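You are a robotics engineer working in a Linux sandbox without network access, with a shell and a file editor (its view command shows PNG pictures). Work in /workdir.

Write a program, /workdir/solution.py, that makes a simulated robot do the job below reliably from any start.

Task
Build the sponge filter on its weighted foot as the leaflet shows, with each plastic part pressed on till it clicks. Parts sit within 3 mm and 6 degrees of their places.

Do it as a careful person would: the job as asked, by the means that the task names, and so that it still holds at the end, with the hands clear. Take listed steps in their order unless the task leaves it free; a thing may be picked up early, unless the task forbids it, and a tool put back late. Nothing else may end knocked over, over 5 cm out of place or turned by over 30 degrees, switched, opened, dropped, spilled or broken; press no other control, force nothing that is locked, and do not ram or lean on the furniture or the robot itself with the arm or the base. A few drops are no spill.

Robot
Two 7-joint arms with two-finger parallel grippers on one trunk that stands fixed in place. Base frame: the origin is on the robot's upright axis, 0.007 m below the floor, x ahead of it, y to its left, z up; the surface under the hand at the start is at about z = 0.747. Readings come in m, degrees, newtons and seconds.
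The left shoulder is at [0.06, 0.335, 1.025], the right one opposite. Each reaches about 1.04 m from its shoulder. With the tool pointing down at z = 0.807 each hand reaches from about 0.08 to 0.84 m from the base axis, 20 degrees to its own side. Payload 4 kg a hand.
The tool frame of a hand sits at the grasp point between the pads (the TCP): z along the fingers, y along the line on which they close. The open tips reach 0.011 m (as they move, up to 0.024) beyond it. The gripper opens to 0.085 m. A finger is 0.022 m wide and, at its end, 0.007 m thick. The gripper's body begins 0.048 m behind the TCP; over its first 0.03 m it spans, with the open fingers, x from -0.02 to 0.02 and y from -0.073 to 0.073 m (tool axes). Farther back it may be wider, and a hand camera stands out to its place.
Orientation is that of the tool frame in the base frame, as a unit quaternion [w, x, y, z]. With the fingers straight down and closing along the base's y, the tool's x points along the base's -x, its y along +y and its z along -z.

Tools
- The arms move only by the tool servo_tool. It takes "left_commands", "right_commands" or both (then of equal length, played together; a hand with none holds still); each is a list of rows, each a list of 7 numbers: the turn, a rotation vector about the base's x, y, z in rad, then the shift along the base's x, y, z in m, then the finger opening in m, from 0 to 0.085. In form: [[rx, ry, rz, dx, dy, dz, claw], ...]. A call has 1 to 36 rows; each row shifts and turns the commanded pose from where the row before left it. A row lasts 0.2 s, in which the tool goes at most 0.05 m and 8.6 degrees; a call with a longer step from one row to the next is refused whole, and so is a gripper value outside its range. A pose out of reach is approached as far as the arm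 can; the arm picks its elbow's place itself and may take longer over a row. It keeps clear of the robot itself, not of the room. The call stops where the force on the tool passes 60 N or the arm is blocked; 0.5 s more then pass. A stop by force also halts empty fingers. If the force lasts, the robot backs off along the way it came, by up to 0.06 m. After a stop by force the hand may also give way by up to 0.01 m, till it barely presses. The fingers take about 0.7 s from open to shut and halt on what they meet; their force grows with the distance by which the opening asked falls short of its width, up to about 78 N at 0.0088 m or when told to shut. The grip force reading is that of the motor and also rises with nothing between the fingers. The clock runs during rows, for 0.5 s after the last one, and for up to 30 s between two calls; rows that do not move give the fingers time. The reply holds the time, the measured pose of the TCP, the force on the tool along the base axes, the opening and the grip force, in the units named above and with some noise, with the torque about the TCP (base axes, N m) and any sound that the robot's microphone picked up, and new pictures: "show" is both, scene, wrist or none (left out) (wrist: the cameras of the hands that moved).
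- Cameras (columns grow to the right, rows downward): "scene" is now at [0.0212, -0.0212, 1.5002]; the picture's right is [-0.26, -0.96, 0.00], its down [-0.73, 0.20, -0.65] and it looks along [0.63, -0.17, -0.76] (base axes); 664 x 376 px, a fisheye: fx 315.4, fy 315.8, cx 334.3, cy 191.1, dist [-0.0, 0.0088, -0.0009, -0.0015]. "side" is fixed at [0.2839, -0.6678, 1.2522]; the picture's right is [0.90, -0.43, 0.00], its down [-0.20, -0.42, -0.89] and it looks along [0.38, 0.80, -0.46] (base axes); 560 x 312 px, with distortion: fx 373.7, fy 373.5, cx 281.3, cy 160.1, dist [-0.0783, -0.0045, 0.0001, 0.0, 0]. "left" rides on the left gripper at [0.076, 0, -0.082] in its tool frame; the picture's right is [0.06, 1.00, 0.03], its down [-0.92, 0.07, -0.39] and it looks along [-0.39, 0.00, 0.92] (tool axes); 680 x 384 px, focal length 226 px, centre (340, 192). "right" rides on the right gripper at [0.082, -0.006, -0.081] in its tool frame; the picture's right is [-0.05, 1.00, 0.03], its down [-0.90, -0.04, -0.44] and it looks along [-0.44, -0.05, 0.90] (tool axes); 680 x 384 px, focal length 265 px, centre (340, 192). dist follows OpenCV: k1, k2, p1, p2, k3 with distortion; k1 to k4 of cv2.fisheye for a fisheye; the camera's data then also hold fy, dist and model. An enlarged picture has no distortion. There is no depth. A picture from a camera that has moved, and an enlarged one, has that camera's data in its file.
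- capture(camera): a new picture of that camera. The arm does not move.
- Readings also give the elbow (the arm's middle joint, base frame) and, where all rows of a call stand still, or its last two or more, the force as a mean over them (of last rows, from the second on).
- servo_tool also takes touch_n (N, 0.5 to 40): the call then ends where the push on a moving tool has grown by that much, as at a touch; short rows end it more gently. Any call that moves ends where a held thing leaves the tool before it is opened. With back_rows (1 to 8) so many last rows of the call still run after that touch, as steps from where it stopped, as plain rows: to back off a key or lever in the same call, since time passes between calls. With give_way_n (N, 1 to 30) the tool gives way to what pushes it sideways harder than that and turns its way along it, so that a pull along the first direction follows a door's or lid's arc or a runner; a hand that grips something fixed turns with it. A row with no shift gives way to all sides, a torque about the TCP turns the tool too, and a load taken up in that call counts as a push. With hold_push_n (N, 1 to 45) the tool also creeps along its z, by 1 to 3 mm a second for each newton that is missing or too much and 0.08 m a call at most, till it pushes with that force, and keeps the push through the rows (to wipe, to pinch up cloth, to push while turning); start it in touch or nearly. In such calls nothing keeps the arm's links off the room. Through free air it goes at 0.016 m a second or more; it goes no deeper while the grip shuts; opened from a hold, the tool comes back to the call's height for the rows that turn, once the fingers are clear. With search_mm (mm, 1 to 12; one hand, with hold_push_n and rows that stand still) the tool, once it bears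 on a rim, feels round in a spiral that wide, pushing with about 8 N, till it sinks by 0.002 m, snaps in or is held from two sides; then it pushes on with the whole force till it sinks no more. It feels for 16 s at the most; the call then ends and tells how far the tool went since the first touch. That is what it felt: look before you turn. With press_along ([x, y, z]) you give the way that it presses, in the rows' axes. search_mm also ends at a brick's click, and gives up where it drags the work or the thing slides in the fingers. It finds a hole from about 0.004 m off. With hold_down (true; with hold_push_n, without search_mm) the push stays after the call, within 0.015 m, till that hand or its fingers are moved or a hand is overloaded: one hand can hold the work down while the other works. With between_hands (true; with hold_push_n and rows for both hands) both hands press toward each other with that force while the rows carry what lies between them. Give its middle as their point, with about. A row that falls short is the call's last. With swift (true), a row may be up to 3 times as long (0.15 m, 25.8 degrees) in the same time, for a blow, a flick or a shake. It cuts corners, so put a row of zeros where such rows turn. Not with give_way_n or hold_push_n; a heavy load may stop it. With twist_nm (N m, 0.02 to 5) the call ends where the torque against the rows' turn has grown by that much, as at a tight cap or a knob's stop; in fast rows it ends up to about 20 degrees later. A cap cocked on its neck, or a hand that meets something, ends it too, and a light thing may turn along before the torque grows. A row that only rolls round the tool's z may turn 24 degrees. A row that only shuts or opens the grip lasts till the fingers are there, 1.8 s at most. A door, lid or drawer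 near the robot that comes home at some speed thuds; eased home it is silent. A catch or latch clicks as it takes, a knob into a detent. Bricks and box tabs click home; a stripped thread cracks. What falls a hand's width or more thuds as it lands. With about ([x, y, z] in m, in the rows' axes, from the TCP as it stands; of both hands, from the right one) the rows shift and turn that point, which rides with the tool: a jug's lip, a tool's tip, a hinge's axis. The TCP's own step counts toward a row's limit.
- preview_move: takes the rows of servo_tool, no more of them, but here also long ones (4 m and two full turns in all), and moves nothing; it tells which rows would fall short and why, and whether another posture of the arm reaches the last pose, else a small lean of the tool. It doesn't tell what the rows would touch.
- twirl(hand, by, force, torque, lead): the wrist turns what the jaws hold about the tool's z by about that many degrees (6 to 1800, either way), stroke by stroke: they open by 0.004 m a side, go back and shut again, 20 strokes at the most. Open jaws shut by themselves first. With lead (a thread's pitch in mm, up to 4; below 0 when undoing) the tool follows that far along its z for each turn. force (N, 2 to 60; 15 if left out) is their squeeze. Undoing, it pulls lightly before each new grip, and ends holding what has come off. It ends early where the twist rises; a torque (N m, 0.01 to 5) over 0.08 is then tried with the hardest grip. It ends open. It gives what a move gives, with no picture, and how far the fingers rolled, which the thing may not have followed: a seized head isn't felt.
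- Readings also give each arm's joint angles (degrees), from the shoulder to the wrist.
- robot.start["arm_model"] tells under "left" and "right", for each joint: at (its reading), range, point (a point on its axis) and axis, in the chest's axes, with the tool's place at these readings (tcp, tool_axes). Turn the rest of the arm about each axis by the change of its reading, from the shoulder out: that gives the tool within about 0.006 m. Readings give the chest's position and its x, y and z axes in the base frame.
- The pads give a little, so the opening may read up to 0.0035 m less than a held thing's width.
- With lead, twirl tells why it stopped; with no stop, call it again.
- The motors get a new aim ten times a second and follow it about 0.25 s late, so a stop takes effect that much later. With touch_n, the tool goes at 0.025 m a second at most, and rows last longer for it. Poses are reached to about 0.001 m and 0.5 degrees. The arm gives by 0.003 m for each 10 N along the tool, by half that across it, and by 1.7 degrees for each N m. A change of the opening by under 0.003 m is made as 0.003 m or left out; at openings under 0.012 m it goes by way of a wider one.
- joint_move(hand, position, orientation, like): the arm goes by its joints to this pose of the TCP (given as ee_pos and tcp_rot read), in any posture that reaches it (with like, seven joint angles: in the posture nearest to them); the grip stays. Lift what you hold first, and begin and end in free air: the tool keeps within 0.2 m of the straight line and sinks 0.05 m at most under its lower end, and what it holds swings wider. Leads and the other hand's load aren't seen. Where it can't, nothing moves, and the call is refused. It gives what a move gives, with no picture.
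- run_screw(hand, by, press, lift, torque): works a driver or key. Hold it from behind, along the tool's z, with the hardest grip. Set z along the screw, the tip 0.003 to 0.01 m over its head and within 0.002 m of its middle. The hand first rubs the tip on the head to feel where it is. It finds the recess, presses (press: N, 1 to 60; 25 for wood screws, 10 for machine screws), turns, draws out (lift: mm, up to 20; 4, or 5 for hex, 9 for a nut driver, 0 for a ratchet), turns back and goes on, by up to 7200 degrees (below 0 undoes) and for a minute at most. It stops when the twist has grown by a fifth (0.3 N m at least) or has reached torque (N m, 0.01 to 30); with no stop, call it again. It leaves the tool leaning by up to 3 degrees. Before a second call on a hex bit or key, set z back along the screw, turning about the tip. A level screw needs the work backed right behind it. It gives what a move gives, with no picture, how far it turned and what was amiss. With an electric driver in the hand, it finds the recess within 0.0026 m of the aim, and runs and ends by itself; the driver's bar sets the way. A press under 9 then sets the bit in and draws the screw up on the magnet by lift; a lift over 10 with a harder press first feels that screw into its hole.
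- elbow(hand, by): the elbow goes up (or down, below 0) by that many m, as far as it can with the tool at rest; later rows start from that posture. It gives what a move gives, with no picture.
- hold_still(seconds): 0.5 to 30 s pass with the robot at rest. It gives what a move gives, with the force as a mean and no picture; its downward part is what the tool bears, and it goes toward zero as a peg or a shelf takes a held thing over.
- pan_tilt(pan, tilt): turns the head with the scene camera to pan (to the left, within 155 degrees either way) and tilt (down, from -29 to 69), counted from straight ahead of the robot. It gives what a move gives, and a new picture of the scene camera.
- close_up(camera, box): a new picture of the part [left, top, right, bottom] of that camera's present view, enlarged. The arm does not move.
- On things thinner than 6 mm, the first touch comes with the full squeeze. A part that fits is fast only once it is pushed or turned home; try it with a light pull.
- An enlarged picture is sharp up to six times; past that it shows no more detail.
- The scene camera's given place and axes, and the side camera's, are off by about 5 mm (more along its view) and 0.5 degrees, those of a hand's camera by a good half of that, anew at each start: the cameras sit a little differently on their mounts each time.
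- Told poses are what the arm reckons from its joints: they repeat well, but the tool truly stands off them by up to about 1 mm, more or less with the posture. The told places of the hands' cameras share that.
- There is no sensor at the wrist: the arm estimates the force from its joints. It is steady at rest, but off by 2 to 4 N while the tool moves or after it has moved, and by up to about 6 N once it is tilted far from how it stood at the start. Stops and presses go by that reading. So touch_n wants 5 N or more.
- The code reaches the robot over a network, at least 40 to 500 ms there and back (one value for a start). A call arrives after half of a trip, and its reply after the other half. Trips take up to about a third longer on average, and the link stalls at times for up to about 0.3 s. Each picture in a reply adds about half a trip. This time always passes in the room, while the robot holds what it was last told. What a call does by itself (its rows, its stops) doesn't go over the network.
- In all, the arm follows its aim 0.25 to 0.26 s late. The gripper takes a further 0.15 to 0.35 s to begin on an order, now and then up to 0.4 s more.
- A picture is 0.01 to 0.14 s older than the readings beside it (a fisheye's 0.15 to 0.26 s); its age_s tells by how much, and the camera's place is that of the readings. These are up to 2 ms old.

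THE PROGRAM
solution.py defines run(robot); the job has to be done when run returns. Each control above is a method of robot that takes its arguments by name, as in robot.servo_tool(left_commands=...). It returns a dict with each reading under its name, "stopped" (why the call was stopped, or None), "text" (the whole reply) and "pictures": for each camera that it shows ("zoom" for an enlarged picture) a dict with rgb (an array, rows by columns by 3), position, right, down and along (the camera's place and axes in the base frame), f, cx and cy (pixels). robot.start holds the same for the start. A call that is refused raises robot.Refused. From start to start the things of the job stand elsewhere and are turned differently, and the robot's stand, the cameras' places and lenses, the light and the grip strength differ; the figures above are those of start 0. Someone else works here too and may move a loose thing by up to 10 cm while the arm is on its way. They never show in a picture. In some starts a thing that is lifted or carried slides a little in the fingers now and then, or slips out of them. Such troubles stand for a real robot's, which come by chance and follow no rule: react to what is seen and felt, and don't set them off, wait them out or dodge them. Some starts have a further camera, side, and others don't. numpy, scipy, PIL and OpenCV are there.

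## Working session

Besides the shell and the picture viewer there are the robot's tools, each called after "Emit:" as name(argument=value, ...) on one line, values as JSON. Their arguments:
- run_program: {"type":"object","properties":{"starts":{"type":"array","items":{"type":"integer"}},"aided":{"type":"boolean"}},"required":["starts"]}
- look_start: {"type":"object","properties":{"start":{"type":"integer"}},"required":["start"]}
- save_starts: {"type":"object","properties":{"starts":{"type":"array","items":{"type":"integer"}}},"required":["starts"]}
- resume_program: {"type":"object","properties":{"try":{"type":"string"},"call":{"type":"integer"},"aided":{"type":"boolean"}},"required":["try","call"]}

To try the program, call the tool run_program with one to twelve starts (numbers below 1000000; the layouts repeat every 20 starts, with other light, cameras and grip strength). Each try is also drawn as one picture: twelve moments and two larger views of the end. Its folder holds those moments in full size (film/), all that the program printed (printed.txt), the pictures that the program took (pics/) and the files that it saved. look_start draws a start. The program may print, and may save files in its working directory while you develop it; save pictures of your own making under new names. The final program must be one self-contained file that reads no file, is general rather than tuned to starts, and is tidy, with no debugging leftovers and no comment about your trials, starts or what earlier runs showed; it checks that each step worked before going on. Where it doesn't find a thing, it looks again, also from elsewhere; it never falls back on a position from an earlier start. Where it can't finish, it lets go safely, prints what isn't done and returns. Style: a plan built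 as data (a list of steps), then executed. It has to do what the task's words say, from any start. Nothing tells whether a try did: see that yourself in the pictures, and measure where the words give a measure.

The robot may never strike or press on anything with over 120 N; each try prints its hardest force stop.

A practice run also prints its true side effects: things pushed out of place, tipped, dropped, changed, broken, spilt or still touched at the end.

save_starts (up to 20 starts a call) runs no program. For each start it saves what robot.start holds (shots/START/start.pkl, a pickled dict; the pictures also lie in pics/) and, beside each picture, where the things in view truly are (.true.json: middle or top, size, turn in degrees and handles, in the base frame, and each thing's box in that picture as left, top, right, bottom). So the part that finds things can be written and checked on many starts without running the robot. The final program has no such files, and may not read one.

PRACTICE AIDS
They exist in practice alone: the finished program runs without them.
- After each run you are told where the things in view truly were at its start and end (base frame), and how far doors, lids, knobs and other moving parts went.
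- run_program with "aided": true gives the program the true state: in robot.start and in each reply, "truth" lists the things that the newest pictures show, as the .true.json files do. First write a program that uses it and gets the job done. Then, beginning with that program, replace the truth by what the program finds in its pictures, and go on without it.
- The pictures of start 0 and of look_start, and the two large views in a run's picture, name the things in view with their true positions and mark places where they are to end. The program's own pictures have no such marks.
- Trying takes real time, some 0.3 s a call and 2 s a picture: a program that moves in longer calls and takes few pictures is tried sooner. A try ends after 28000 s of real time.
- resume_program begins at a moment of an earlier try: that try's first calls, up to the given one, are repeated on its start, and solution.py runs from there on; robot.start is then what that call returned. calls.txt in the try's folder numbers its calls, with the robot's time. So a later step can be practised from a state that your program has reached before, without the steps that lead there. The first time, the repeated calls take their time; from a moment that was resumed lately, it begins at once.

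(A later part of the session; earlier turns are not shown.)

Emit:
run_program(starts=[368,371,372,373,374,375,376,377,378,379,380,381])

```text
start 368: the program ran to its end; ended at 1825 s after 1050 calls; force stops 0; side effects: none; picture: runs/066_start368/film.png
truly, at the start (base frame, m): weighted filter foot middle [0.67, 0.053, 0.753], turned -139.0 degrees; ceramic ring middle [0.716, 0.225, 0.755], turned 56.0 degrees; coarse sponge middle [0.771, 0.339, 0.766], turned 177.0 degrees; fine sponge middle [0.607, 0.361, 0.762], turned 67.0 degrees; air stone middle [0.71, -0.198, 0.763], turned -108.0 degrees; slotted core middle [0.824, -0.151, 0.798], turned -42.0 degrees; sponge cap middle [0.633, -0.053, 0.76], turned 87.0 degrees; lift tube middle [0.741, -0.079, 0.758], turned -54.0 degrees; outlet spout middle [0.791, -0.213, 0.757], turned -34.0 degrees; air inlet middle [0.69, -0.168, 0.756], turned -45.0 degrees; sponge board middle [0.68, 0.32, 0.744], turned -91.0 degrees; tube board middle [0.743, -0.145, 0.748], turned -64.0 degrees
truly, at the end (base frame, m): weighted filter foot middle [0.67, 0.053, 0.753], turned -139.0 degrees; ceramic ring middle [0.67, 0.053, 0.765], turned 89.0 degrees; coarse sponge middle [0.67, 0.053, 0.793], turned 179.0 degrees; fine sponge middle [0.67, 0.053, 0.825], turned 64.0 degrees; air stone middle [0.671, 0.053, 0.852], turned -111.0 degrees; slotted core middle [0.67, 0.053, 0.805], turned -5.0 degrees; sponge cap middle [0.67, 0.053, 0.861], turned 74.0 degrees; lift tube middle [0.67, 0.053, 0.9], turned 27.0 degrees; outlet spout middle [0.674, 0.059, 0.939], turned 60.0 degrees; air inlet middle [0.67, 0.053, 0.964], turned -119.0 degrees
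The slotted core is home.
The ceramic ring is home.
The coarse sponge is home.
The fine sponge is home.
The air stone is home.
The sponge cap is home.
The lift tube is home.
The outlet spout does not click; the part under it is turned over.
The lift tube is home.
The outlet spout is home.
The air inlet is home.
The sponge filter is built.

start 371: the program ran to its end; ended at 1617 s after 815 calls; force stops 0; side effects: none; picture: runs/066_start371/film.png
truly, at the start (base frame, m): weighted filter foot middle [0.7, 0.037, 0.755], turned 158.0 degrees; ceramic ring middle [0.567, 0.151, 0.76], turned -55.0 degrees; coarse sponge middle [0.533, 0.249, 0.768], turned -67.0 degrees; fine sponge middle [0.66, 0.31, 0.763], turned 113.0 degrees; air stone middle [0.628, -0.198, 0.765], turned 0.0 degrees; slotted core middle [0.749, -0.269, 0.8], turned -77.0 degrees; sponge cap middle [0.794, -0.108, 0.762], turned 31.0 degrees; lift tube middle [0.764, -0.201, 0.76], turned -63.0 degrees; outlet spout middle [0.708, -0.301, 0.755], turned -16.0 degrees; air inlet middle [0.619, -0.135, 0.758], turned -80.0 degrees; tube board middle [0.697, -0.204, 0.749], turned -99.0 degrees; teal t-shirt middle [0.806, -0.464, 0.776], its own corners (two of the hem, then the upper outer ends) [[0.837, -0.521, 0.742], [0.785, -0.476, 0.742], [0.806, -0.358, 0.742], [0.843, -0.436, 0.742]], the middle of its top edge [0.826, -0.446, 0.818], 17% lying open; sponge board middle [0.64, 0.211, 0.745], turned -69.0 degrees
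truly, at the end (base frame, m): weighted filter foot middle [0.7, 0.037, 0.755], turned 158.0 degrees; ceramic ring middle [0.699, 0.037, 0.767], turned -26.0 degrees; coarse sponge middle [0.699, 0.037, 0.795], turned -74.0 degrees; fine sponge middle [0.699, 0.037, 0.827], turned -30.0 degrees; air stone middle [0.698, 0.037, 0.854], turned -2.0 degrees; slotted core middle [0.7, 0.037, 0.807], turned -38.0 degrees; sponge cap middle [0.7, 0.037, 0.863], turned 65.0 degrees; lift tube middle [1.073, -0.249, 0.751], turned -174.0 degrees; outlet spout middle [0.708, -0.301, 0.755], turned -16.0 degrees; air inlet middle [0.619, -0.136, 0.758], turned -67.0 degrees
The slotted core is home.
The ceramic ring is home.
The coarse sponge is home.
The fine sponge is home.
The air stone is home.
The sponge cap is home.
Setback: the lift tube is not in the fingers.
Setback: the lift tube is not in the fingers.
Setback: there is no room to take the lift tube.
Setback: there is no room to take the lift tube.
Setback: there is no room to take the lift tube.
Setback: there is no room to take the lift tube.
Setback: there is no room to take the lift tube.
Setback: there is no room to take the lift tube.
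Stopped, as there is no room to take the lift tube. Not done: lift tube, outlet spout, air inlet.

start 372: the program ran to its end; ended at 4663 s after 1985 calls; force stops 0; side effects: none; picture: runs/066_start372/film.png
truly, at the start (base frame, m): weighted filter foot middle [0.703, -0.028, 0.76], turned 144.0 degrees; ceramic ring middle [0.592, 0.147, 0.765], turned -155.0 degrees; coarse sponge middle [0.7, 0.07, 0.773], turned -71.0 degrees; fine sponge middle [0.589, 0.048, 0.769], turned -102.0 degrees; air stone middle [0.699, -0.312, 0.77], turned -76.0 degrees; slotted core middle [0.701, -0.376, 0.805], turned -60.0 degrees; sponge cap middle [0.566, -0.307, 0.776], turned 76.0 degrees; lift tube middle [0.623, -0.366, 0.766], turned -149.0 degrees; outlet spout middle [0.487, -0.256, 0.758], turned -43.0 degrees; air inlet middle [0.773, -0.28, 0.754], turned 82.0 degrees; sponge board middle [0.665, 0.117, 0.751], turned -76.0 degrees; tube board middle [0.651, -0.319, 0.755], turned -93.0 degrees; teal t-shirt middle [0.743, -0.595, 0.781], its own corners (two of the hem, then the upper outer ends) [[0.767, -0.656, 0.748], [0.72, -0.604, 0.748], [0.756, -0.49, 0.748], [0.783, -0.572, 0.747]], the middle of its top edge [0.765, -0.58, 0.823], 17% lying open
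truly, at the end (base frame, m): weighted filter foot middle [0.702, -0.028, 0.76], turned 143.0 degrees; ceramic ring middle [0.702, -0.027, 0.772], turned -96.0 degrees; coarse sponge middle [0.702, -0.028, 0.8], turned -36.0 degrees; fine sponge middle [0.702, -0.028, 0.832], turned -107.0 degrees; air stone middle [0.702, -0.027, 0.86], turned -57.0 degrees; slotted core middle [0.702, -0.028, 0.813], turned -30.0 degrees; sponge cap middle [0.702, -0.028, 0.869], turned 85.0 degrees; lift tube middle [0.702, -0.028, 0.908], turned -145.0 degrees; outlet spout middle [0.708, -0.031, 0.946], turned -30.0 degrees; air inlet middle [0.247, -0.217, 0.755], turned 7.0 degrees; tube board middle [0.651, -0.319, 0.755], turned -93.0 degrees
The slotted core is home.
The ceramic ring is home.
The coarse sponge is home.
The fine sponge is home.
The air stone is home.
The sponge cap is home.
The lift tube is home.
The outlet spout is home.
Setback: the air inlet is not in the fingers.
Setback: the air inlet is not to be found.
Setback: the air inlet is not to be found.
Setback: the air inlet is not to be found.
Setback: the air inlet is not to be found.
Setback: the air inlet is not to be found.
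Setback: the air inlet is not to be found.
Setback: the air inlet is not to be found.
Stopped, as the air inlet is not to be found. Not done: air inlet.

start 373: the program ran to its end; ended at 1833 s after 1019 calls; force stops 0; side effects: none; picture: runs/066_start373/film.png
truly, at the start (base frame, m): weighted filter foot middle [0.65, -0.11, 0.748], turned 170.0 degrees; ceramic ring middle [0.562, 0.117, 0.753], turned 141.0 degrees; coarse sponge middle [0.674, 0.032, 0.761], turned 83.0 degrees; fine sponge middle [0.774, 0.162, 0.752], turned -4.0 degrees; air stone middle [0.703, -0.359, 0.758], turned -59.0 degrees; slotted core middle [0.674, -0.365, 0.793], turned 122.0 degrees; sponge cap middle [0.577, -0.329, 0.764], turned -103.0 degrees; lift tube middle [0.548, -0.374, 0.753], turned 49.0 degrees; outlet spout middle [0.531, -0.475, 0.746], turned -87.0 degrees; air inlet middle [0.723, -0.418, 0.742], turned -33.0 degrees; sponge board middle [0.653, 0.076, 0.738], turned -102.0 degrees; tube board middle [0.607, -0.334, 0.742], turned -99.0 degrees; teal t-shirt middle [0.676, -0.611, 0.769], its own corners (two of the hem, then the upper outer ends) [[0.695, -0.673, 0.735], [0.653, -0.619, 0.735], [0.696, -0.507, 0.735], [0.717, -0.591, 0.735]], the middle of its top edge [0.699, -0.598, 0.811], 17% lying open
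truly, at the end (base frame, m): weighted filter foot middle [0.65, -0.109, 0.748], turned 170.0 degrees; ceramic ring middle [0.65, -0.109, 0.76], turned 147.0 degrees; coarse sponge middle [0.651, -0.11, 0.788], turned 58.0 degrees; fine sponge middle [0.65, -0.11, 0.82], turned 0.0 degrees; air stone middle [0.651, -0.109, 0.847], turned -37.0 degrees; slotted core middle [0.65, -0.109, 0.8], turned 130.0 degrees; sponge cap middle [0.65, -0.109, 0.856], turned -101.0 degrees; lift tube middle [0.65, -0.109, 0.895], turned -124.0 degrees; outlet spout middle [0.656, -0.105, 0.933], turned 40.0 degrees; air inlet middle [0.65, -0.109, 0.958], turned -29.0 degrees; tube board middle [0.607, -0.334, 0.742], turned -99.0 degrees
The slotted core is home.
The ceramic ring is home.
The coarse sponge is home.
The fine sponge is home.
The air stone is home.
The sponge cap is home.
The lift tube is home.
The outlet spout does not click; the part under it is turned over.
The lift tube is home.
The outlet spout is home.
The air inlet is home.
The sponge filter is built.

start 374: the program ran to its end; ended at 2077 s after 1147 calls; force stops 0; side effects: none; picture: runs/066_start374/film.png
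truly, at the start (base frame, m): weighted filter foot middle [0.587, -0.052, 0.751], turned 48.0 degrees; ceramic ring middle [0.699, 0.182, 0.756], turned 14.0 degrees; coarse sponge middle [0.758, 0.074, 0.76], turned -180.0 degrees; fine sponge middle [0.578, 0.188, 0.76], turned 150.0 degrees; air stone middle [0.677, -0.219, 0.761], turned -10.0 degrees; slotted core middle [0.693, -0.312, 0.796], turned 140.0 degrees; sponge cap middle [0.542, -0.173, 0.758], turned 171.0 degrees; lift tube middle [0.556, -0.294, 0.756], turned -17.0 degrees; outlet spout middle [0.615, -0.348, 0.758], turned 136.0 degrees; air inlet middle [0.659, -0.202, 0.754], turned 150.0 degrees; sponge board middle [0.642, 0.136, 0.741], turned -98.0 degrees; tube board middle [0.615, -0.291, 0.745], turned -75.0 degrees; teal t-shirt middle [0.679, -0.547, 0.772], its own corners (two of the hem, then the upper outer ends) [[0.7, -0.609, 0.738], [0.656, -0.555, 0.738], [0.696, -0.442, 0.738], [0.72, -0.525, 0.738]], the middle of its top edge [0.702, -0.533, 0.813], 17% lying open; orange towel middle [0.747, 0.431, 0.758], its own corners [[0.654, 0.446, 0.738], [0.691, 0.354, 0.738], [0.755, 0.311, 0.74], [0.843, 0.5, 0.738]], 23% lying open
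truly, at the end (base frame, m): weighted filter foot middle [0.586, -0.051, 0.751], turned 49.0 degrees; ceramic ring middle [0.586, -0.051, 0.763], turned 51.0 degrees; coarse sponge middle [0.586, -0.051, 0.791], turned 144.0 degrees; fine sponge middle [0.586, -0.051, 0.823], turned 166.0 degrees; air stone middle [0.587, -0.051, 0.85], turned 39.0 degrees; slotted core middle [0.586, -0.051, 0.803], turned 132.0 degrees; sponge cap middle [0.586, -0.051, 0.859], turned 168.0 degrees; lift tube middle [0.586, -0.051, 0.898], turned -148.0 degrees; outlet spout middle [0.589, -0.045, 0.936], turned 70.0 degrees; air inlet middle [0.586, -0.051, 0.961], turned -107.0 degrees; tube board middle [0.615, -0.291, 0.745], turned -75.0 degrees; teal t-shirt middle [0.679, -0.547, 0.772], its own corners (two of the hem, then the upper outer ends) [[0.7, -0.609, 0.738], [0.656, -0.555, 0.738], [0.696, -0.442, 0.738], [0.72, -0.525, 0.738]], the middle of its top edge [0.702, -0.533, 0.813], 17% lying open
The slotted core is home.
The ceramic ring is home.
The coarse sponge is home.
The fine sponge is home.
The air stone is home.
The sponge cap is home.
The lift tube is home.
The outlet spout does not click; the part under it is turned over.
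The lift tube is home.
The outlet spout is home.
The air inlet is home.
The sponge filter is built.

start 375: the program ran to its end; ended at 1292 s after 813 calls; force stops 0; side effects: none; picture: runs/066_start375/film.png
truly, at the start (base frame, m): weighted filter foot middle [0.697, -0.024, 0.746], turned -4.0 degrees; ceramic ring middle [0.616, 0.198, 0.751], turned -153.0 degrees; coarse sponge middle [0.768, 0.216, 0.759], turned 166.0 degrees; fine sponge middle [0.686, 0.282, 0.755], turned -114.0 degrees; air stone middle [0.708, -0.335, 0.756], turned 39.0 degrees; slotted core middle [0.728, -0.275, 0.791], turned -132.0 degrees; sponge cap middle [0.582, -0.179, 0.762], turned -114.0 degrees; lift tube middle [0.649, -0.171, 0.751], turned 92.0 degrees; outlet spout middle [0.558, -0.309, 0.753], turned 109.0 degrees; air inlet middle [0.614, -0.213, 0.749], turned 32.0 degrees; tube board middle [0.664, -0.251, 0.741], turned -99.0 degrees; sponge board middle [0.717, 0.201, 0.737], turned -103.0 degrees; teal t-shirt middle [0.731, -0.535, 0.767], its own corners (two of the hem, then the upper outer ends) [[0.749, -0.597, 0.734], [0.707, -0.542, 0.733], [0.752, -0.431, 0.734], [0.772, -0.514, 0.733]], the middle of its top edge [0.754, -0.521, 0.809], 17% lying open
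truly, at the end (base frame, m): weighted filter foot middle [0.697, -0.024, 0.746], turned -4.0 degrees; ceramic ring middle [0.697, -0.024, 0.758], turned -177.0 degrees; coarse sponge middle [0.697, -0.025, 0.786], turned -178.0 degrees; fine sponge middle [0.696, -0.024, 0.818], turned -142.0 degrees; air stone middle [0.696, -0.024, 0.845], turned 44.0 degrees; slotted core middle [0.697, -0.024, 0.798], turned -99.0 degrees; sponge cap middle [0.697, -0.024, 0.854], turned -106.0 degrees; lift tube middle [0.697, -0.024, 0.893], turned 94.0 degrees; outlet spout middle [0.693, -0.018, 0.932], turned 120.0 degrees; air inlet middle [0.697, -0.024, 0.957], turned -144.0 degrees
The slotted core is home.
The ceramic ring is home.
The coarse sponge is home.
The fine sponge is home.
The air stone is home.
The sponge cap is home.
The lift tube is home.
The outlet spout is home.
The air inlet is home.
The sponge filter is built.

start 376: the program ran to its end; ended at 1501 s after 834 calls; force stops 0; side effects: none; picture: runs/066_start376/film.png
truly, at the start (base frame, m): weighted filter foot middle [0.624, 0.177, 0.744], turned -45.0 degrees; ceramic ring middle [0.59, 0.319, 0.749], turned 142.0 degrees; coarse sponge middle [0.735, 0.276, 0.753], turned 96.0 degrees; fine sponge middle [0.673, 0.451, 0.753], turned 143.0 degrees; air stone middle [0.743, 0.035, 0.754], turned 152.0 degrees; slotted core middle [0.805, -0.035, 0.789], turned -154.0 degrees; sponge cap middle [0.657, -0.003, 0.76], turned -167.0 degrees; lift tube middle [0.676, -0.088, 0.749], turned 65.0 degrees; outlet spout middle [0.615, -0.157, 0.742], turned 87.0 degrees; air inlet middle [0.67, -0.168, 0.747], turned 30.0 degrees; sponge board middle [0.633, 0.369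, 0.735], turned -80.0 degrees; tube board middle [0.716, -0.052, 0.739], turned -61.0 degrees
truly, at the end (base frame, m): weighted filter foot middle [0.624, 0.178, 0.744], turned -44.0 degrees; ceramic ring middle [0.624, 0.177, 0.756], turned 134.0 degrees; coarse sponge middle [0.623, 0.178, 0.784], turned 127.0 degrees; fine sponge middle [0.624, 0.178, 0.816], turned 91.0 degrees; air stone middle [0.623, 0.177, 0.843], turned 170.0 degrees; slotted core middle [0.624, 0.178, 0.796], turned -140.0 degrees; sponge cap middle [0.624, 0.178, 0.853], turned -162.0 degrees; lift tube middle [0.624, 0.178, 0.892], turned -145.0 degrees; outlet spout middle [0.62, 0.184, 0.93], turned 120.0 degrees; air inlet middle [0.624, 0.178, 0.955], turned -141.0 degrees; sponge board middle [0.633, 0.369, 0.735], turned -80.0 degrees
The slotted core is home.
The ceramic ring is home.
The coarse sponge is home.
The fine sponge is home.
The air stone is home.
The sponge cap is home.
The lift tube is home.
The outlet spout is home.
The air inlet is home.
The sponge filter is built.

start 377: the program ran to its end; ended at 1345 s after 819 calls; force stops 0; side effects: none; picture: runs/066_start377/film.png
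truly, at the start (base frame, m): weighted filter foot middle [0.617, 0.01, 0.752], turned 172.0 degrees; ceramic ring middle [0.527, 0.202, 0.757], turned 150.0 degrees; coarse sponge middle [0.709, 0.29, 0.765], turned -134.0 degrees; fine sponge middle [0.554, 0.323, 0.761], turned 19.0 degrees; air stone middle [0.581, -0.158, 0.762], turned 41.0 degrees; slotted core middle [0.638, -0.215, 0.797], turned -136.0 degrees; sponge cap middle [0.654, -0.091, 0.768], turned -103.0 degrees; lift tube middle [0.742, -0.237, 0.748], turned -176.0 degrees; outlet spout middle [0.545, -0.277, 0.75], turned 64.0 degrees; air inlet middle [0.521, -0.189, 0.755], turned 116.0 degrees; tube board middle [0.595, -0.169, 0.746], turned -89.0 degrees; sponge board middle [0.613, 0.27, 0.742], turned -96.0 degrees; teal t-shirt middle [0.68, -0.459, 0.773], its own corners (two of the hem, then the upper outer ends) [[0.704, -0.519, 0.739], [0.657, -0.468, 0.739], [0.692, -0.353, 0.739], [0.719, -0.435, 0.739]], the middle of its top edge [0.702, -0.443, 0.815], 17% lying open; sponge filter leaflet middle [0.862, -0.031, 0.871], turned -90.0 degrees; orange towel middle [0.702, 0.522, 0.759], its own corners [[0.61, 0.532, 0.739], [0.65, 0.442, 0.739], [0.717, 0.402, 0.741], [0.796, 0.595, 0.739]], 23% lying open
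truly, at the end (base frame, m): weighted filter foot middle [0.616, 0.01, 0.752], turned 170.0 degrees; ceramic ring middle [0.615, 0.01, 0.764], turned 147.0 degrees; coarse sponge middle [0.616, 0.009, 0.792], turned -126.0 degrees; fine sponge middle [0.615, 0.01, 0.824], turned 23.0 degrees; air stone middle [0.616, 0.01, 0.851], turned 41.0 degrees; slotted core middle [0.616, 0.01, 0.804], turned -134.0 degrees; sponge cap middle [0.616, 0.01, 0.86], turned -60.0 degrees; lift tube middle [0.616, 0.01, 0.899], turned -24.0 degrees; outlet spout middle [0.612, 0.016, 0.937], turned 120.0 degrees; air inlet middle [0.616, 0.01, 0.962], turned -147.0 degrees; teal t-shirt middle [0.68, -0.459, 0.773], its own corners (two of the hem, then the upper outer ends) [[0.704, -0.519, 0.739], [0.657, -0.468, 0.739], [0.692, -0.353, 0.739], [0.719, -0.435, 0.739]], the middle of its top edge [0.702, -0.443, 0.815], 17% lying open; sponge board middle [0.613, 0.27, 0.742], turned -96.0 degrees
The slotted core is home.
The ceramic ring is home.
The coarse sponge is home.
The fine sponge is home.
The air stone is home.
The sponge cap is home.
The lift tube is home.
The outlet spout is home.
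The air inlet is home.
The sponge filter is built.

start 378: the program ran to its end; ended at 2210 s after 1068 calls; force stops 0; side effects: none; picture: runs/066_start378/film.png
truly, at the start (base frame, m): weighted filter foot middle [0.741, -0.113, 0.759], turned -100.0 degrees; ceramic ring middle [0.688, 0.025, 0.764], turned 6.0 degrees; coarse sponge middle [0.712, 0.134, 0.772], turned 104.0 degrees; fine sponge middle [0.82, 0.146, 0.768], turned -148.0 degrees; air stone middle [0.724, -0.259, 0.769], turned 28.0 degrees; slotted core middle [0.765, -0.402, 0.804], turned -3.0 degrees; sponge cap middle [0.7, -0.365, 0.775], turned -179.0 degrees; lift tube middle [0.758, -0.282, 0.764], turned -97.0 degrees; outlet spout middle [0.686, -0.426, 0.759], turned -10.0 degrees; air inlet middle [0.63, -0.354, 0.762], turned 45.0 degrees; sponge board middle [0.751, 0.105, 0.75], turned -81.0 degrees; tube board middle [0.718, -0.333, 0.754], turned -100.0 degrees; teal t-shirt middle [0.775, -0.624, 0.78], its own corners (two of the hem, then the upper outer ends) [[0.792, -0.687, 0.747], [0.751, -0.631, 0.747], [0.798, -0.52, 0.747], [0.816, -0.604, 0.746]], the middle of its top edge [0.798, -0.611, 0.822], 17% lying open
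truly, at the end (base frame, m): weighted filter foot middle [0.741, -0.114, 0.759], turned -98.0 degrees; ceramic ring middle [0.742, -0.113, 0.771], turned 9.0 degrees; coarse sponge middle [0.742, -0.114, 0.799], turned 77.0 degrees; fine sponge middle [0.742, -0.114, 0.831], turned -174.0 degrees; air stone middle [0.742, -0.114, 0.858], turned 12.0 degrees; slotted core middle [0.741, -0.114, 0.811], turned 55.0 degrees; sponge cap middle [0.741, -0.114, 0.867], turned -126.0 degrees; lift tube middle [0.741, -0.114, 0.907], turned -126.0 degrees; outlet spout middle [0.745, -0.108, 0.945], turned 60.0 degrees; air inlet middle [0.741, -0.114, 0.97], turned -119.0 degrees
The slotted core is home.
The ceramic ring is home.
The coarse sponge is home.
The fine sponge is home.
The air stone is home.
The sponge cap is home.
The lift tube is home.
The outlet spout does not click; the part under it is turned over.
The lift tube is home.
The outlet spout is home.
The air inlet is home.
The sponge filter is built.

start 379: the program ran to its end; ended at 1783 s after 1050 calls; force stops 0; side effects: none; picture: runs/066_start379/film.png
truly, at the start (base frame, m): weighted filter foot middle [0.65, 0.032, 0.756], turned -156.0 degrees; ceramic ring middle [0.561, 0.336, 0.761], turned -13.0 degrees; coarse sponge middle [0.643, 0.213, 0.769], turned 17.0 degrees; fine sponge middle [0.547, 0.236, 0.765], turned -115.0 degrees; air stone middle [0.535, -0.193, 0.757], turned -69.0 degrees; slotted core middle [0.718, -0.141, 0.801], turned 116.0 degrees; sponge cap middle [0.597, -0.062, 0.772], turned 165.0 degrees; lift tube middle [0.722, -0.104, 0.762], turned 98.0 degrees; outlet spout middle [0.615, -0.235, 0.754], turned -172.0 degrees;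 air inlet middle [0.658, -0.174, 0.759], turned -28.0 degrees; sponge board middle [0.649, 0.265, 0.747], turned -101.0 degrees; tube board middle [0.639, -0.125, 0.751], turned -71.0 degrees
truly, at the end (base frame, m): weighted filter foot middle [0.649, 0.032, 0.756], turned -156.0 degrees; ceramic ring middle [0.649, 0.032, 0.768], turned 16.0 degrees; coarse sponge middle [0.649, 0.032, 0.796], turned 81.0 degrees; fine sponge middle [0.649, 0.032, 0.828], turned -118.0 degrees; air stone middle [0.649, 0.031, 0.856], turned -74.0 degrees; slotted core middle [0.649, 0.032, 0.809], turned 149.0 degrees; sponge cap middle [0.649, 0.032, 0.865], turned 160.0 degrees; lift tube middle [0.649, 0.032, 0.904], turned 50.0 degrees; outlet spout middle [0.654, 0.037, 0.942], turned 50.0 degrees; air inlet middle [0.649, 0.032, 0.967], turned -143.0 degrees; teal t-shirt middle [0.713, -0.423, 0.777], its own corners (two of the hem, then the upper outer ends) [[0.736, -0.484, 0.744], [0.691, -0.432, 0.744], [0.729, -0.318, 0.744], [0.754, -0.4, 0.743]], the middle of its top edge [0.736, -0.408, 0.819], 17% lying open
The slotted core is home.
The ceramic ring is home.
The coarse sponge is home.
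The fine sponge is home.
The air stone is home.
The sponge cap is home.
The lift tube is home.
The outlet spout does not click; the part under it is turned over.
The lift tube is home.
The outlet spout is home.
The air inlet is home.
The sponge filter is built.

start 380: the program ran to its end; ended at 1762 s after 846 calls; force stops 0; side effects: none; picture: runs/066_start380/film.png
truly, at the start (base frame, m): weighted filter foot middle [0.699, 0.025, 0.761], turned 95.0 degrees; ceramic ring middle [0.561, 0.247, 0.766], turned -110.0 degrees; coarse sponge middle [0.662, 0.219, 0.774], turned -134.0 degrees; fine sponge middle [0.729, 0.312, 0.77], turned -41.0 degrees; air stone middle [0.606, -0.201, 0.771], turned 71.0 degrees; slotted core middle [0.719, -0.184, 0.806], turned -46.0 degrees; sponge cap middle [0.671, -0.136, 0.777], turned -17.0 degrees; lift tube middle [0.764, -0.148, 0.766], turned 15.0 degrees; outlet spout middle [0.63, -0.273, 0.761], turned -4.0 degrees; air inlet middle [0.66, -0.075, 0.758], turned 83.0 degrees; sponge board middle [0.662, 0.268, 0.752], turned -83.0 degrees; tube board middle [0.669, -0.159, 0.756], turned -80.0 degrees; teal t-shirt middle [0.767, -0.436, 0.782], its own corners (two of the hem, then the upper outer ends) [[0.795, -0.495, 0.749], [0.745, -0.446, 0.748], [0.774, -0.33, 0.749], [0.806, -0.41, 0.748]], the middle of its top edge [0.788, -0.419, 0.824], 17% lying open
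truly, at the end (base frame, m): weighted filter foot middle [0.699, 0.025, 0.761], turned 95.0 degrees; ceramic ring middle [0.698, 0.025, 0.773], turned -120.0 degrees; coarse sponge middle [0.698, 0.025, 0.801], turned -127.0 degrees; fine sponge middle [0.699, 0.025, 0.833], turned -64.0 degrees; air stone middle [0.7, 0.025, 0.86], turned 57.0 degrees; slotted core middle [0.699, 0.025, 0.813], turned -9.0 degrees; sponge cap middle [0.699, 0.025, 0.869], turned -12.0 degrees; lift tube middle [0.699, 0.025, 0.908], turned -104.0 degrees; outlet spout middle [0.696, 0.032, 0.947], turned 110.0 degrees; air inlet middle [0.699, 0.025, 0.972], turned -157.0 degrees
The slotted core is home.
The ceramic ring is home.
The coarse sponge is home.
The fine sponge is home.
The air stone is home.
The sponge cap is home.
The lift tube is home.
The outlet spout is home.
The air inlet is home.
The sponge filter is built.

start 381: the program ran to its end; ended at 2030 s after 1087 calls; force stops 0; side effects: none; picture: runs/066_start381/film.png
truly, at the start (base frame, m): weighted filter foot middle [0.638, 0.108, 0.746], turned 178.0 degrees; ceramic ring middle [0.517, 0.356, 0.751], turned -98.0 degrees; coarse sponge middle [0.648, 0.21, 0.756], turned 79.0 degrees; fine sponge middle [0.693, 0.372, 0.755], turned 58.0 degrees; air stone middle [0.603, -0.132, 0.756], turned -100.0 degrees; slotted core middle [0.682, -0.173, 0.791], turned -91.0 degrees; sponge cap middle [0.526, -0.071, 0.762], turned 108.0 degrees; lift tube middle [0.591, -0.204, 0.75], turned 22.0 degrees; outlet spout middle [0.641, -0.199, 0.753], turned -15.0 degrees; air inlet middle [0.72, -0.051, 0.749], turned 46.0 degrees; sponge board middle [0.592, 0.314, 0.736],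 turned -99.0 degrees; tube board middle [0.629, -0.126, 0.74], turned -88.0 degrees; teal t-shirt middle [0.709, -0.414, 0.767], its own corners (two of the hem, then the upper outer ends) [[0.734, -0.474, 0.733], [0.686, -0.423, 0.733], [0.719, -0.308, 0.733], [0.748, -0.389, 0.733]], the middle of its top edge [0.73, -0.398, 0.808], 17% lying open
truly, at the end (base frame, m): weighted filter foot middle [0.639, 0.108, 0.746], turned 178.0 degrees; ceramic ring middle [0.638, 0.107, 0.758], turned -111.0 degrees; coarse sponge middle [0.638, 0.108, 0.786], turned 127.0 degrees; fine sponge middle [0.639, 0.108, 0.818], turned 25.0 degrees; air stone middle [0.639, 0.109, 0.845], turned -98.0 degrees; slotted core middle [0.639, 0.108, 0.798], turned -91.0 degrees; sponge cap middle [0.639, 0.108, 0.854], turned 133.0 degrees; lift tube middle [0.639, 0.108, 0.893], turned 34.0 degrees; outlet spout middle [0.641, 0.115, 0.931], turned 70.0 degrees; air inlet middle [0.639, 0.108, 0.956], turned -140.0 degrees; sponge board middle [0.592, 0.314, 0.736], turned -99.0 degrees; teal t-shirt middle [0.709, -0.414, 0.767], its own corners (two of the hem, then the upper outer ends) [[0.734, -0.474, 0.733], [0.686, -0.423, 0.733], [0.719, -0.308, 0.733], [0.748, -0.389, 0.733]], the middle of its top edge [0.73, -0.398, 0.808], 17% lying open
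truly, parts that move: window handle turns from 0 (shut) to 90 (open) degrees: 0 at the start, 0 to 0 on the way, 0 at the end
The slotted core is home.
The ceramic ring is home.
The coarse sponge is home.
The fine sponge is home.
The air stone is home.
The sponge cap is home.
The lift tube is home.
The outlet spout does not click; the part under it is turned over.
The lift tube is home.
The outlet spout is home.
The air inlet is home.
The sponge filter is built.
```

```bash
cd /workdir && ls runs/066_start371 runs/066_start372 && cat runs/066_start371/printed.txt && wc -l runs/066_start37[12]/calls.txt && wc -l dev/src/*.py
```

```text
runs/066_start371:
calls.txt
film
film.png
pics
printed.txt
solution.py

runs/066_start372:
calls.txt
film
film.png
pics
printed.txt
solution.py
The slotted core is home.
The ceramic ring is home.
The coarse sponge is home.
The fine sponge is home.
The air stone is home.
The sponge cap is home.
Setback: the lift tube is not in the fingers.
Setback: the lift tube is not in the fingers.
Setback: there is no room to take the lift tube.
Setback: there is no room to take the lift tube.
Setback: there is no room to take the lift tube.
Setback: there is no room to take the lift tube.
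Setback: there is no room to take the lift tube.
Setback: there is no room to take the lift tube.
Stopped, as there is no room to take the lift tube. Not done: lift tube, outlet spout, air inlet.
  815 runs/066_start371/calls.txt
 1981 runs/066_start372/calls.txt
 2796 total
   227 dev/src/10_geometry.py
   273 dev/src/20_vision.py
   132 dev/src/30_things.py
   236 dev/src/40_finding.py
   164 dev/src/50_scene.py
   520 dev/src/60_robot.py
   112 dev/src/70_grasping.py
   227 dev/src/80_surveying.py
   305 dev/src/90_building.py
  2196 total
```

View /workdir/runs/066_start371/film.png

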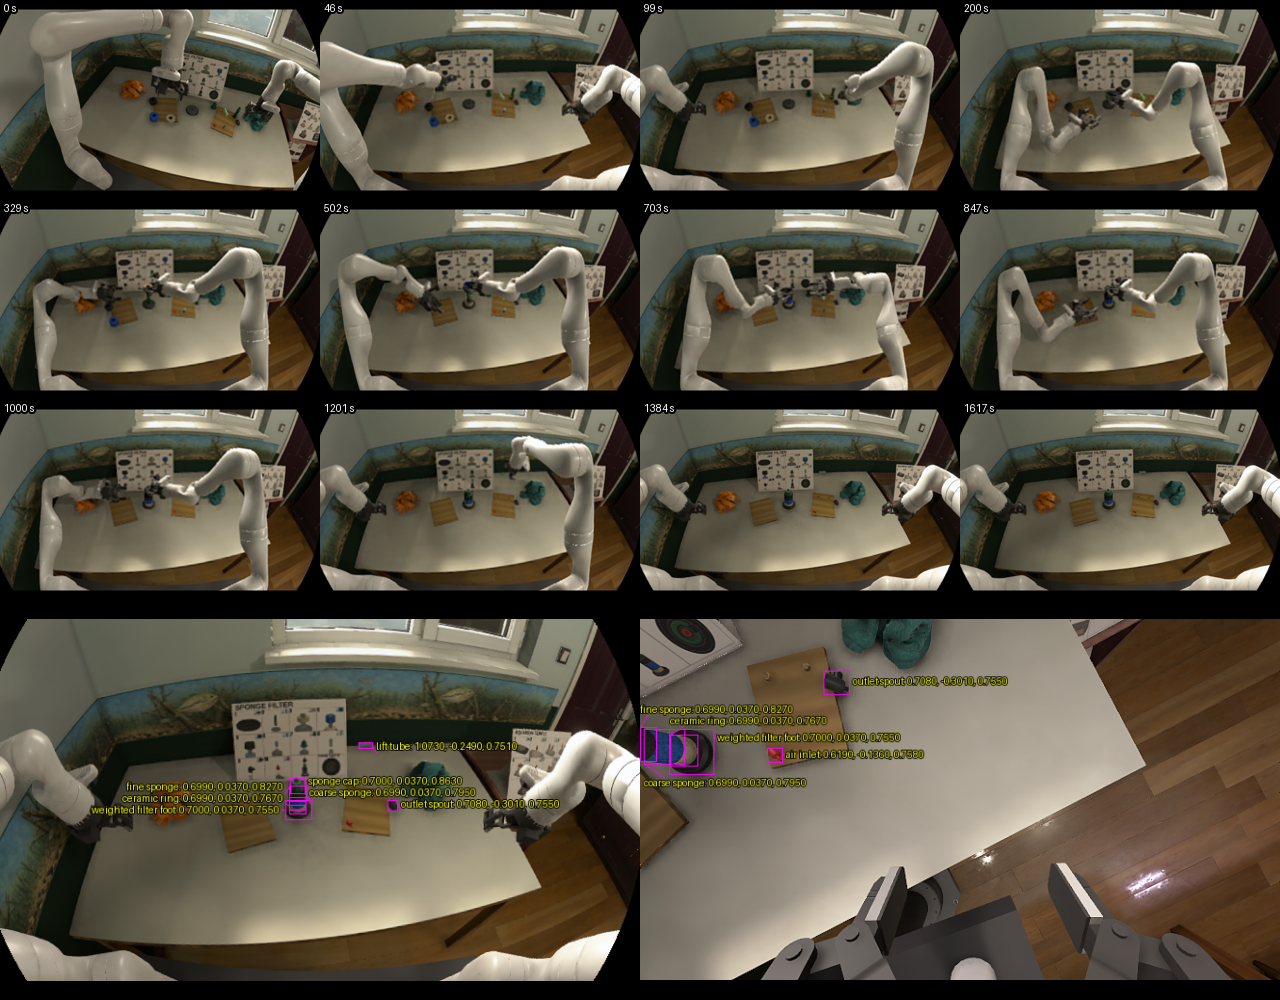

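View /workdir/runs/066_start372/film.png

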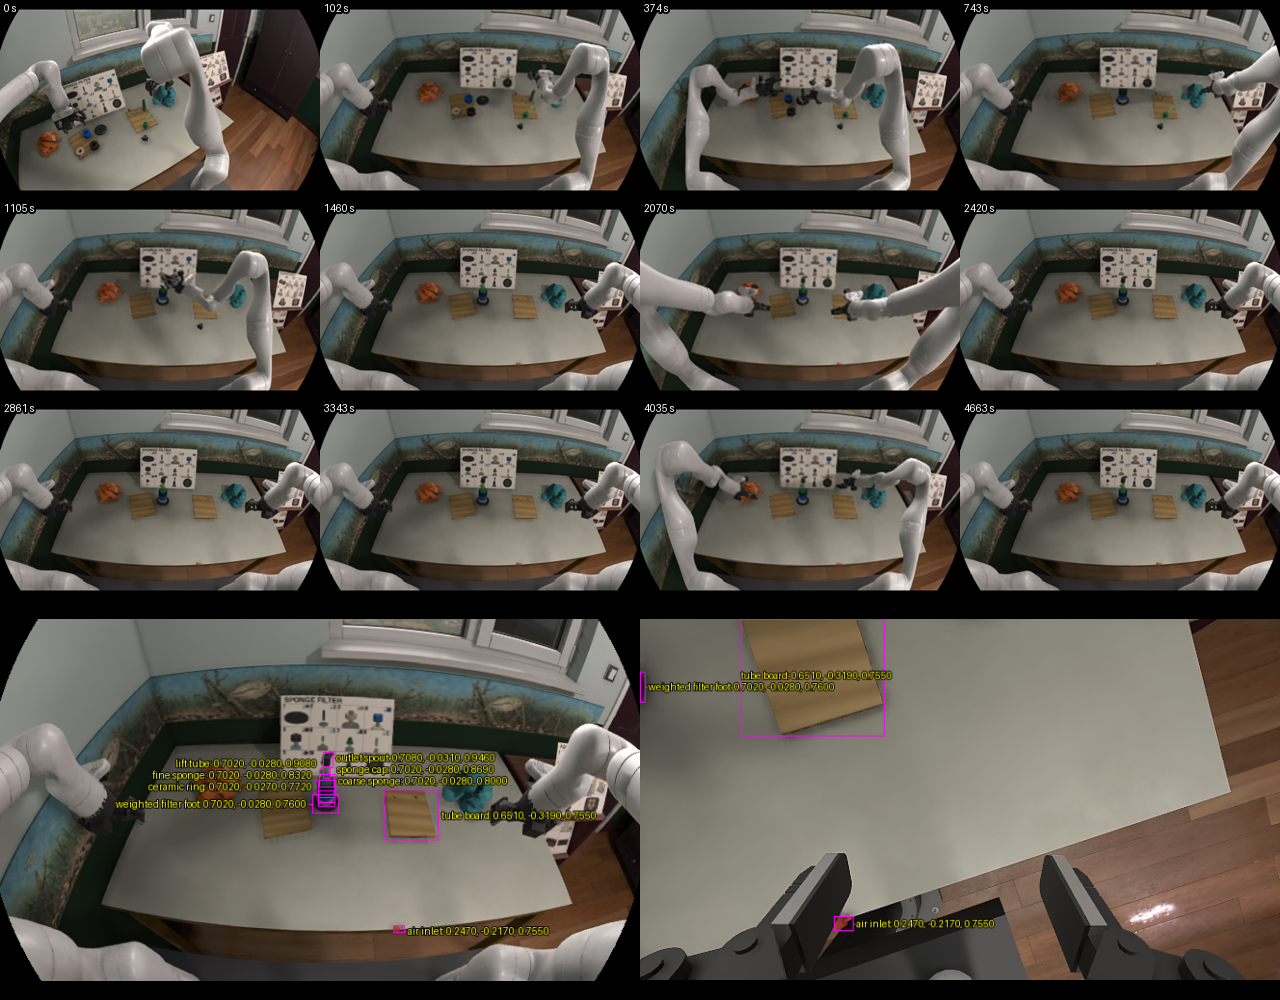

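```bash
cd /workdir
sed -n 640,760p runs/066_start371/calls.txt | cut -c1-170
```

```text
640 1221.8 s joint_move
641 1224.6 s joint_move
642 1227.5 s joint_move
643 1227.7 s capture
644 1228.2 s close_up
645 1228.7 s close_up
646 1236.4 s joint_move
647 1240.9 s joint_move
648 1246.9 s joint_move
649 1248.9 s servo_tool
650 1249.1 s capture
651 1249.5 s close_up
652 1249.8 s close_up
653 1250.2 s close_up
654 1258.6 s joint_move
655 1258.9 s capture
656 1259.2 s close_up
657 1262.3 s joint_move
658 1265.0 s joint_move
659 1268.1 s joint_move
660 1268.4 s capture
661 1268.8 s close_up
662 1271.2 s servo_tool
663 1272.5 s servo_tool
664 1280.9 s joint_move
665 1281.1 s capture
666 1281.6 s close_up
667 1282.2 s capture
668 1282.7 s close_up
669 1283.2 s close_up
670 1287.3 s joint_move
671 1290.6 s joint_move
672 1293.5 s joint_move
673 1296.4 s joint_move
674 1296.6 s capture
675 1297.1 s close_up
676 1297.6 s close_up
677 1305.2 s joint_move
678 1309.7 s joint_move
679 1315.8 s joint_move
680 1316.1 s capture
681 1316.5 s close_up
682 1316.8 s close_up
683 1317.2 s close_up
684 1325.5 s joint_move
685 1325.8 s capture
686 1326.2 s close_up
687 1330.0 s joint_move
688 1332.7 s joint_move
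689 1335.8 s joint_move
690 1336.1 s capture
691 1336.4 s close_up
692 1338.9 s servo_tool
693 1340.4 s servo_tool
694 1348.7 s joint_move
695 1348.9 s capture
696 1349.4 s close_up
697 1350.0 s capture
698 1350.5 s close_up
699 1351.0 s close_up
700 1355.1 s joint_move
701 1358.5 s joint_move
702 1361.3 s joint_move
703 1364.1 s joint_move
704 1364.4 s capture
705 1364.8 s close_up
706 1365.3 s close_up
707 1372.8 s joint_move
708 1377.2 s joint_move
709 1383.5 s joint_move
710 1383.7 s capture
711 1384.1 s close_up
712 1384.4 s close_up
713 1384.8 s close_up
714 1393.1 s joint_move
715 1393.3 s capture
716 1393.7 s close_up
717 1397.4 s joint_move
718 1400.2 s joint_move
719 1403.3 s joint_move
720 1403.5 s capture
721 1403.9 s close_up
722 1406.3 s servo_tool
723 1407.6 s servo_tool
724 1415.9 s joint_move
725 1416.1 s capture
726 1416.6 s close_up
727 1417.2 s capture
728 1417.7 s close_up
729 1418.2 s close_up
730 1422.3 s joint_move
731 1425.7 s joint_move
732 1428.6 s joint_move
733 1431.4 s joint_move
734 1431.6 s capture
735 1432.1 s close_up
736 1432.6 s close_up
737 1440.1 s joint_move
738 1444.6 s joint_move
739 1450.8 s joint_move
740 1451.1 s capture
741 1451.4 s close_up
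742 1451.8 s close_up
743 1452.2 s close_up
744 1460.4 s joint_move
745 1460.6 s capture
746 1461.0 s close_up
747 1464.7 s joint_move
748 1467.4 s joint_move
749 1470.7 s joint_move
750 1471.0 s capture
751 1471.3 s close_up
752 1473.9 s servo_tool
753 1475.2 s servo_tool
754 1483.6 s joint_move
755 1483.8 s capture
756 1484.3 s close_up
757 1484.9 s capture
758 1485.3 s close_up
759 1485.8 s close_up
760 1489.9 s joint_move
```

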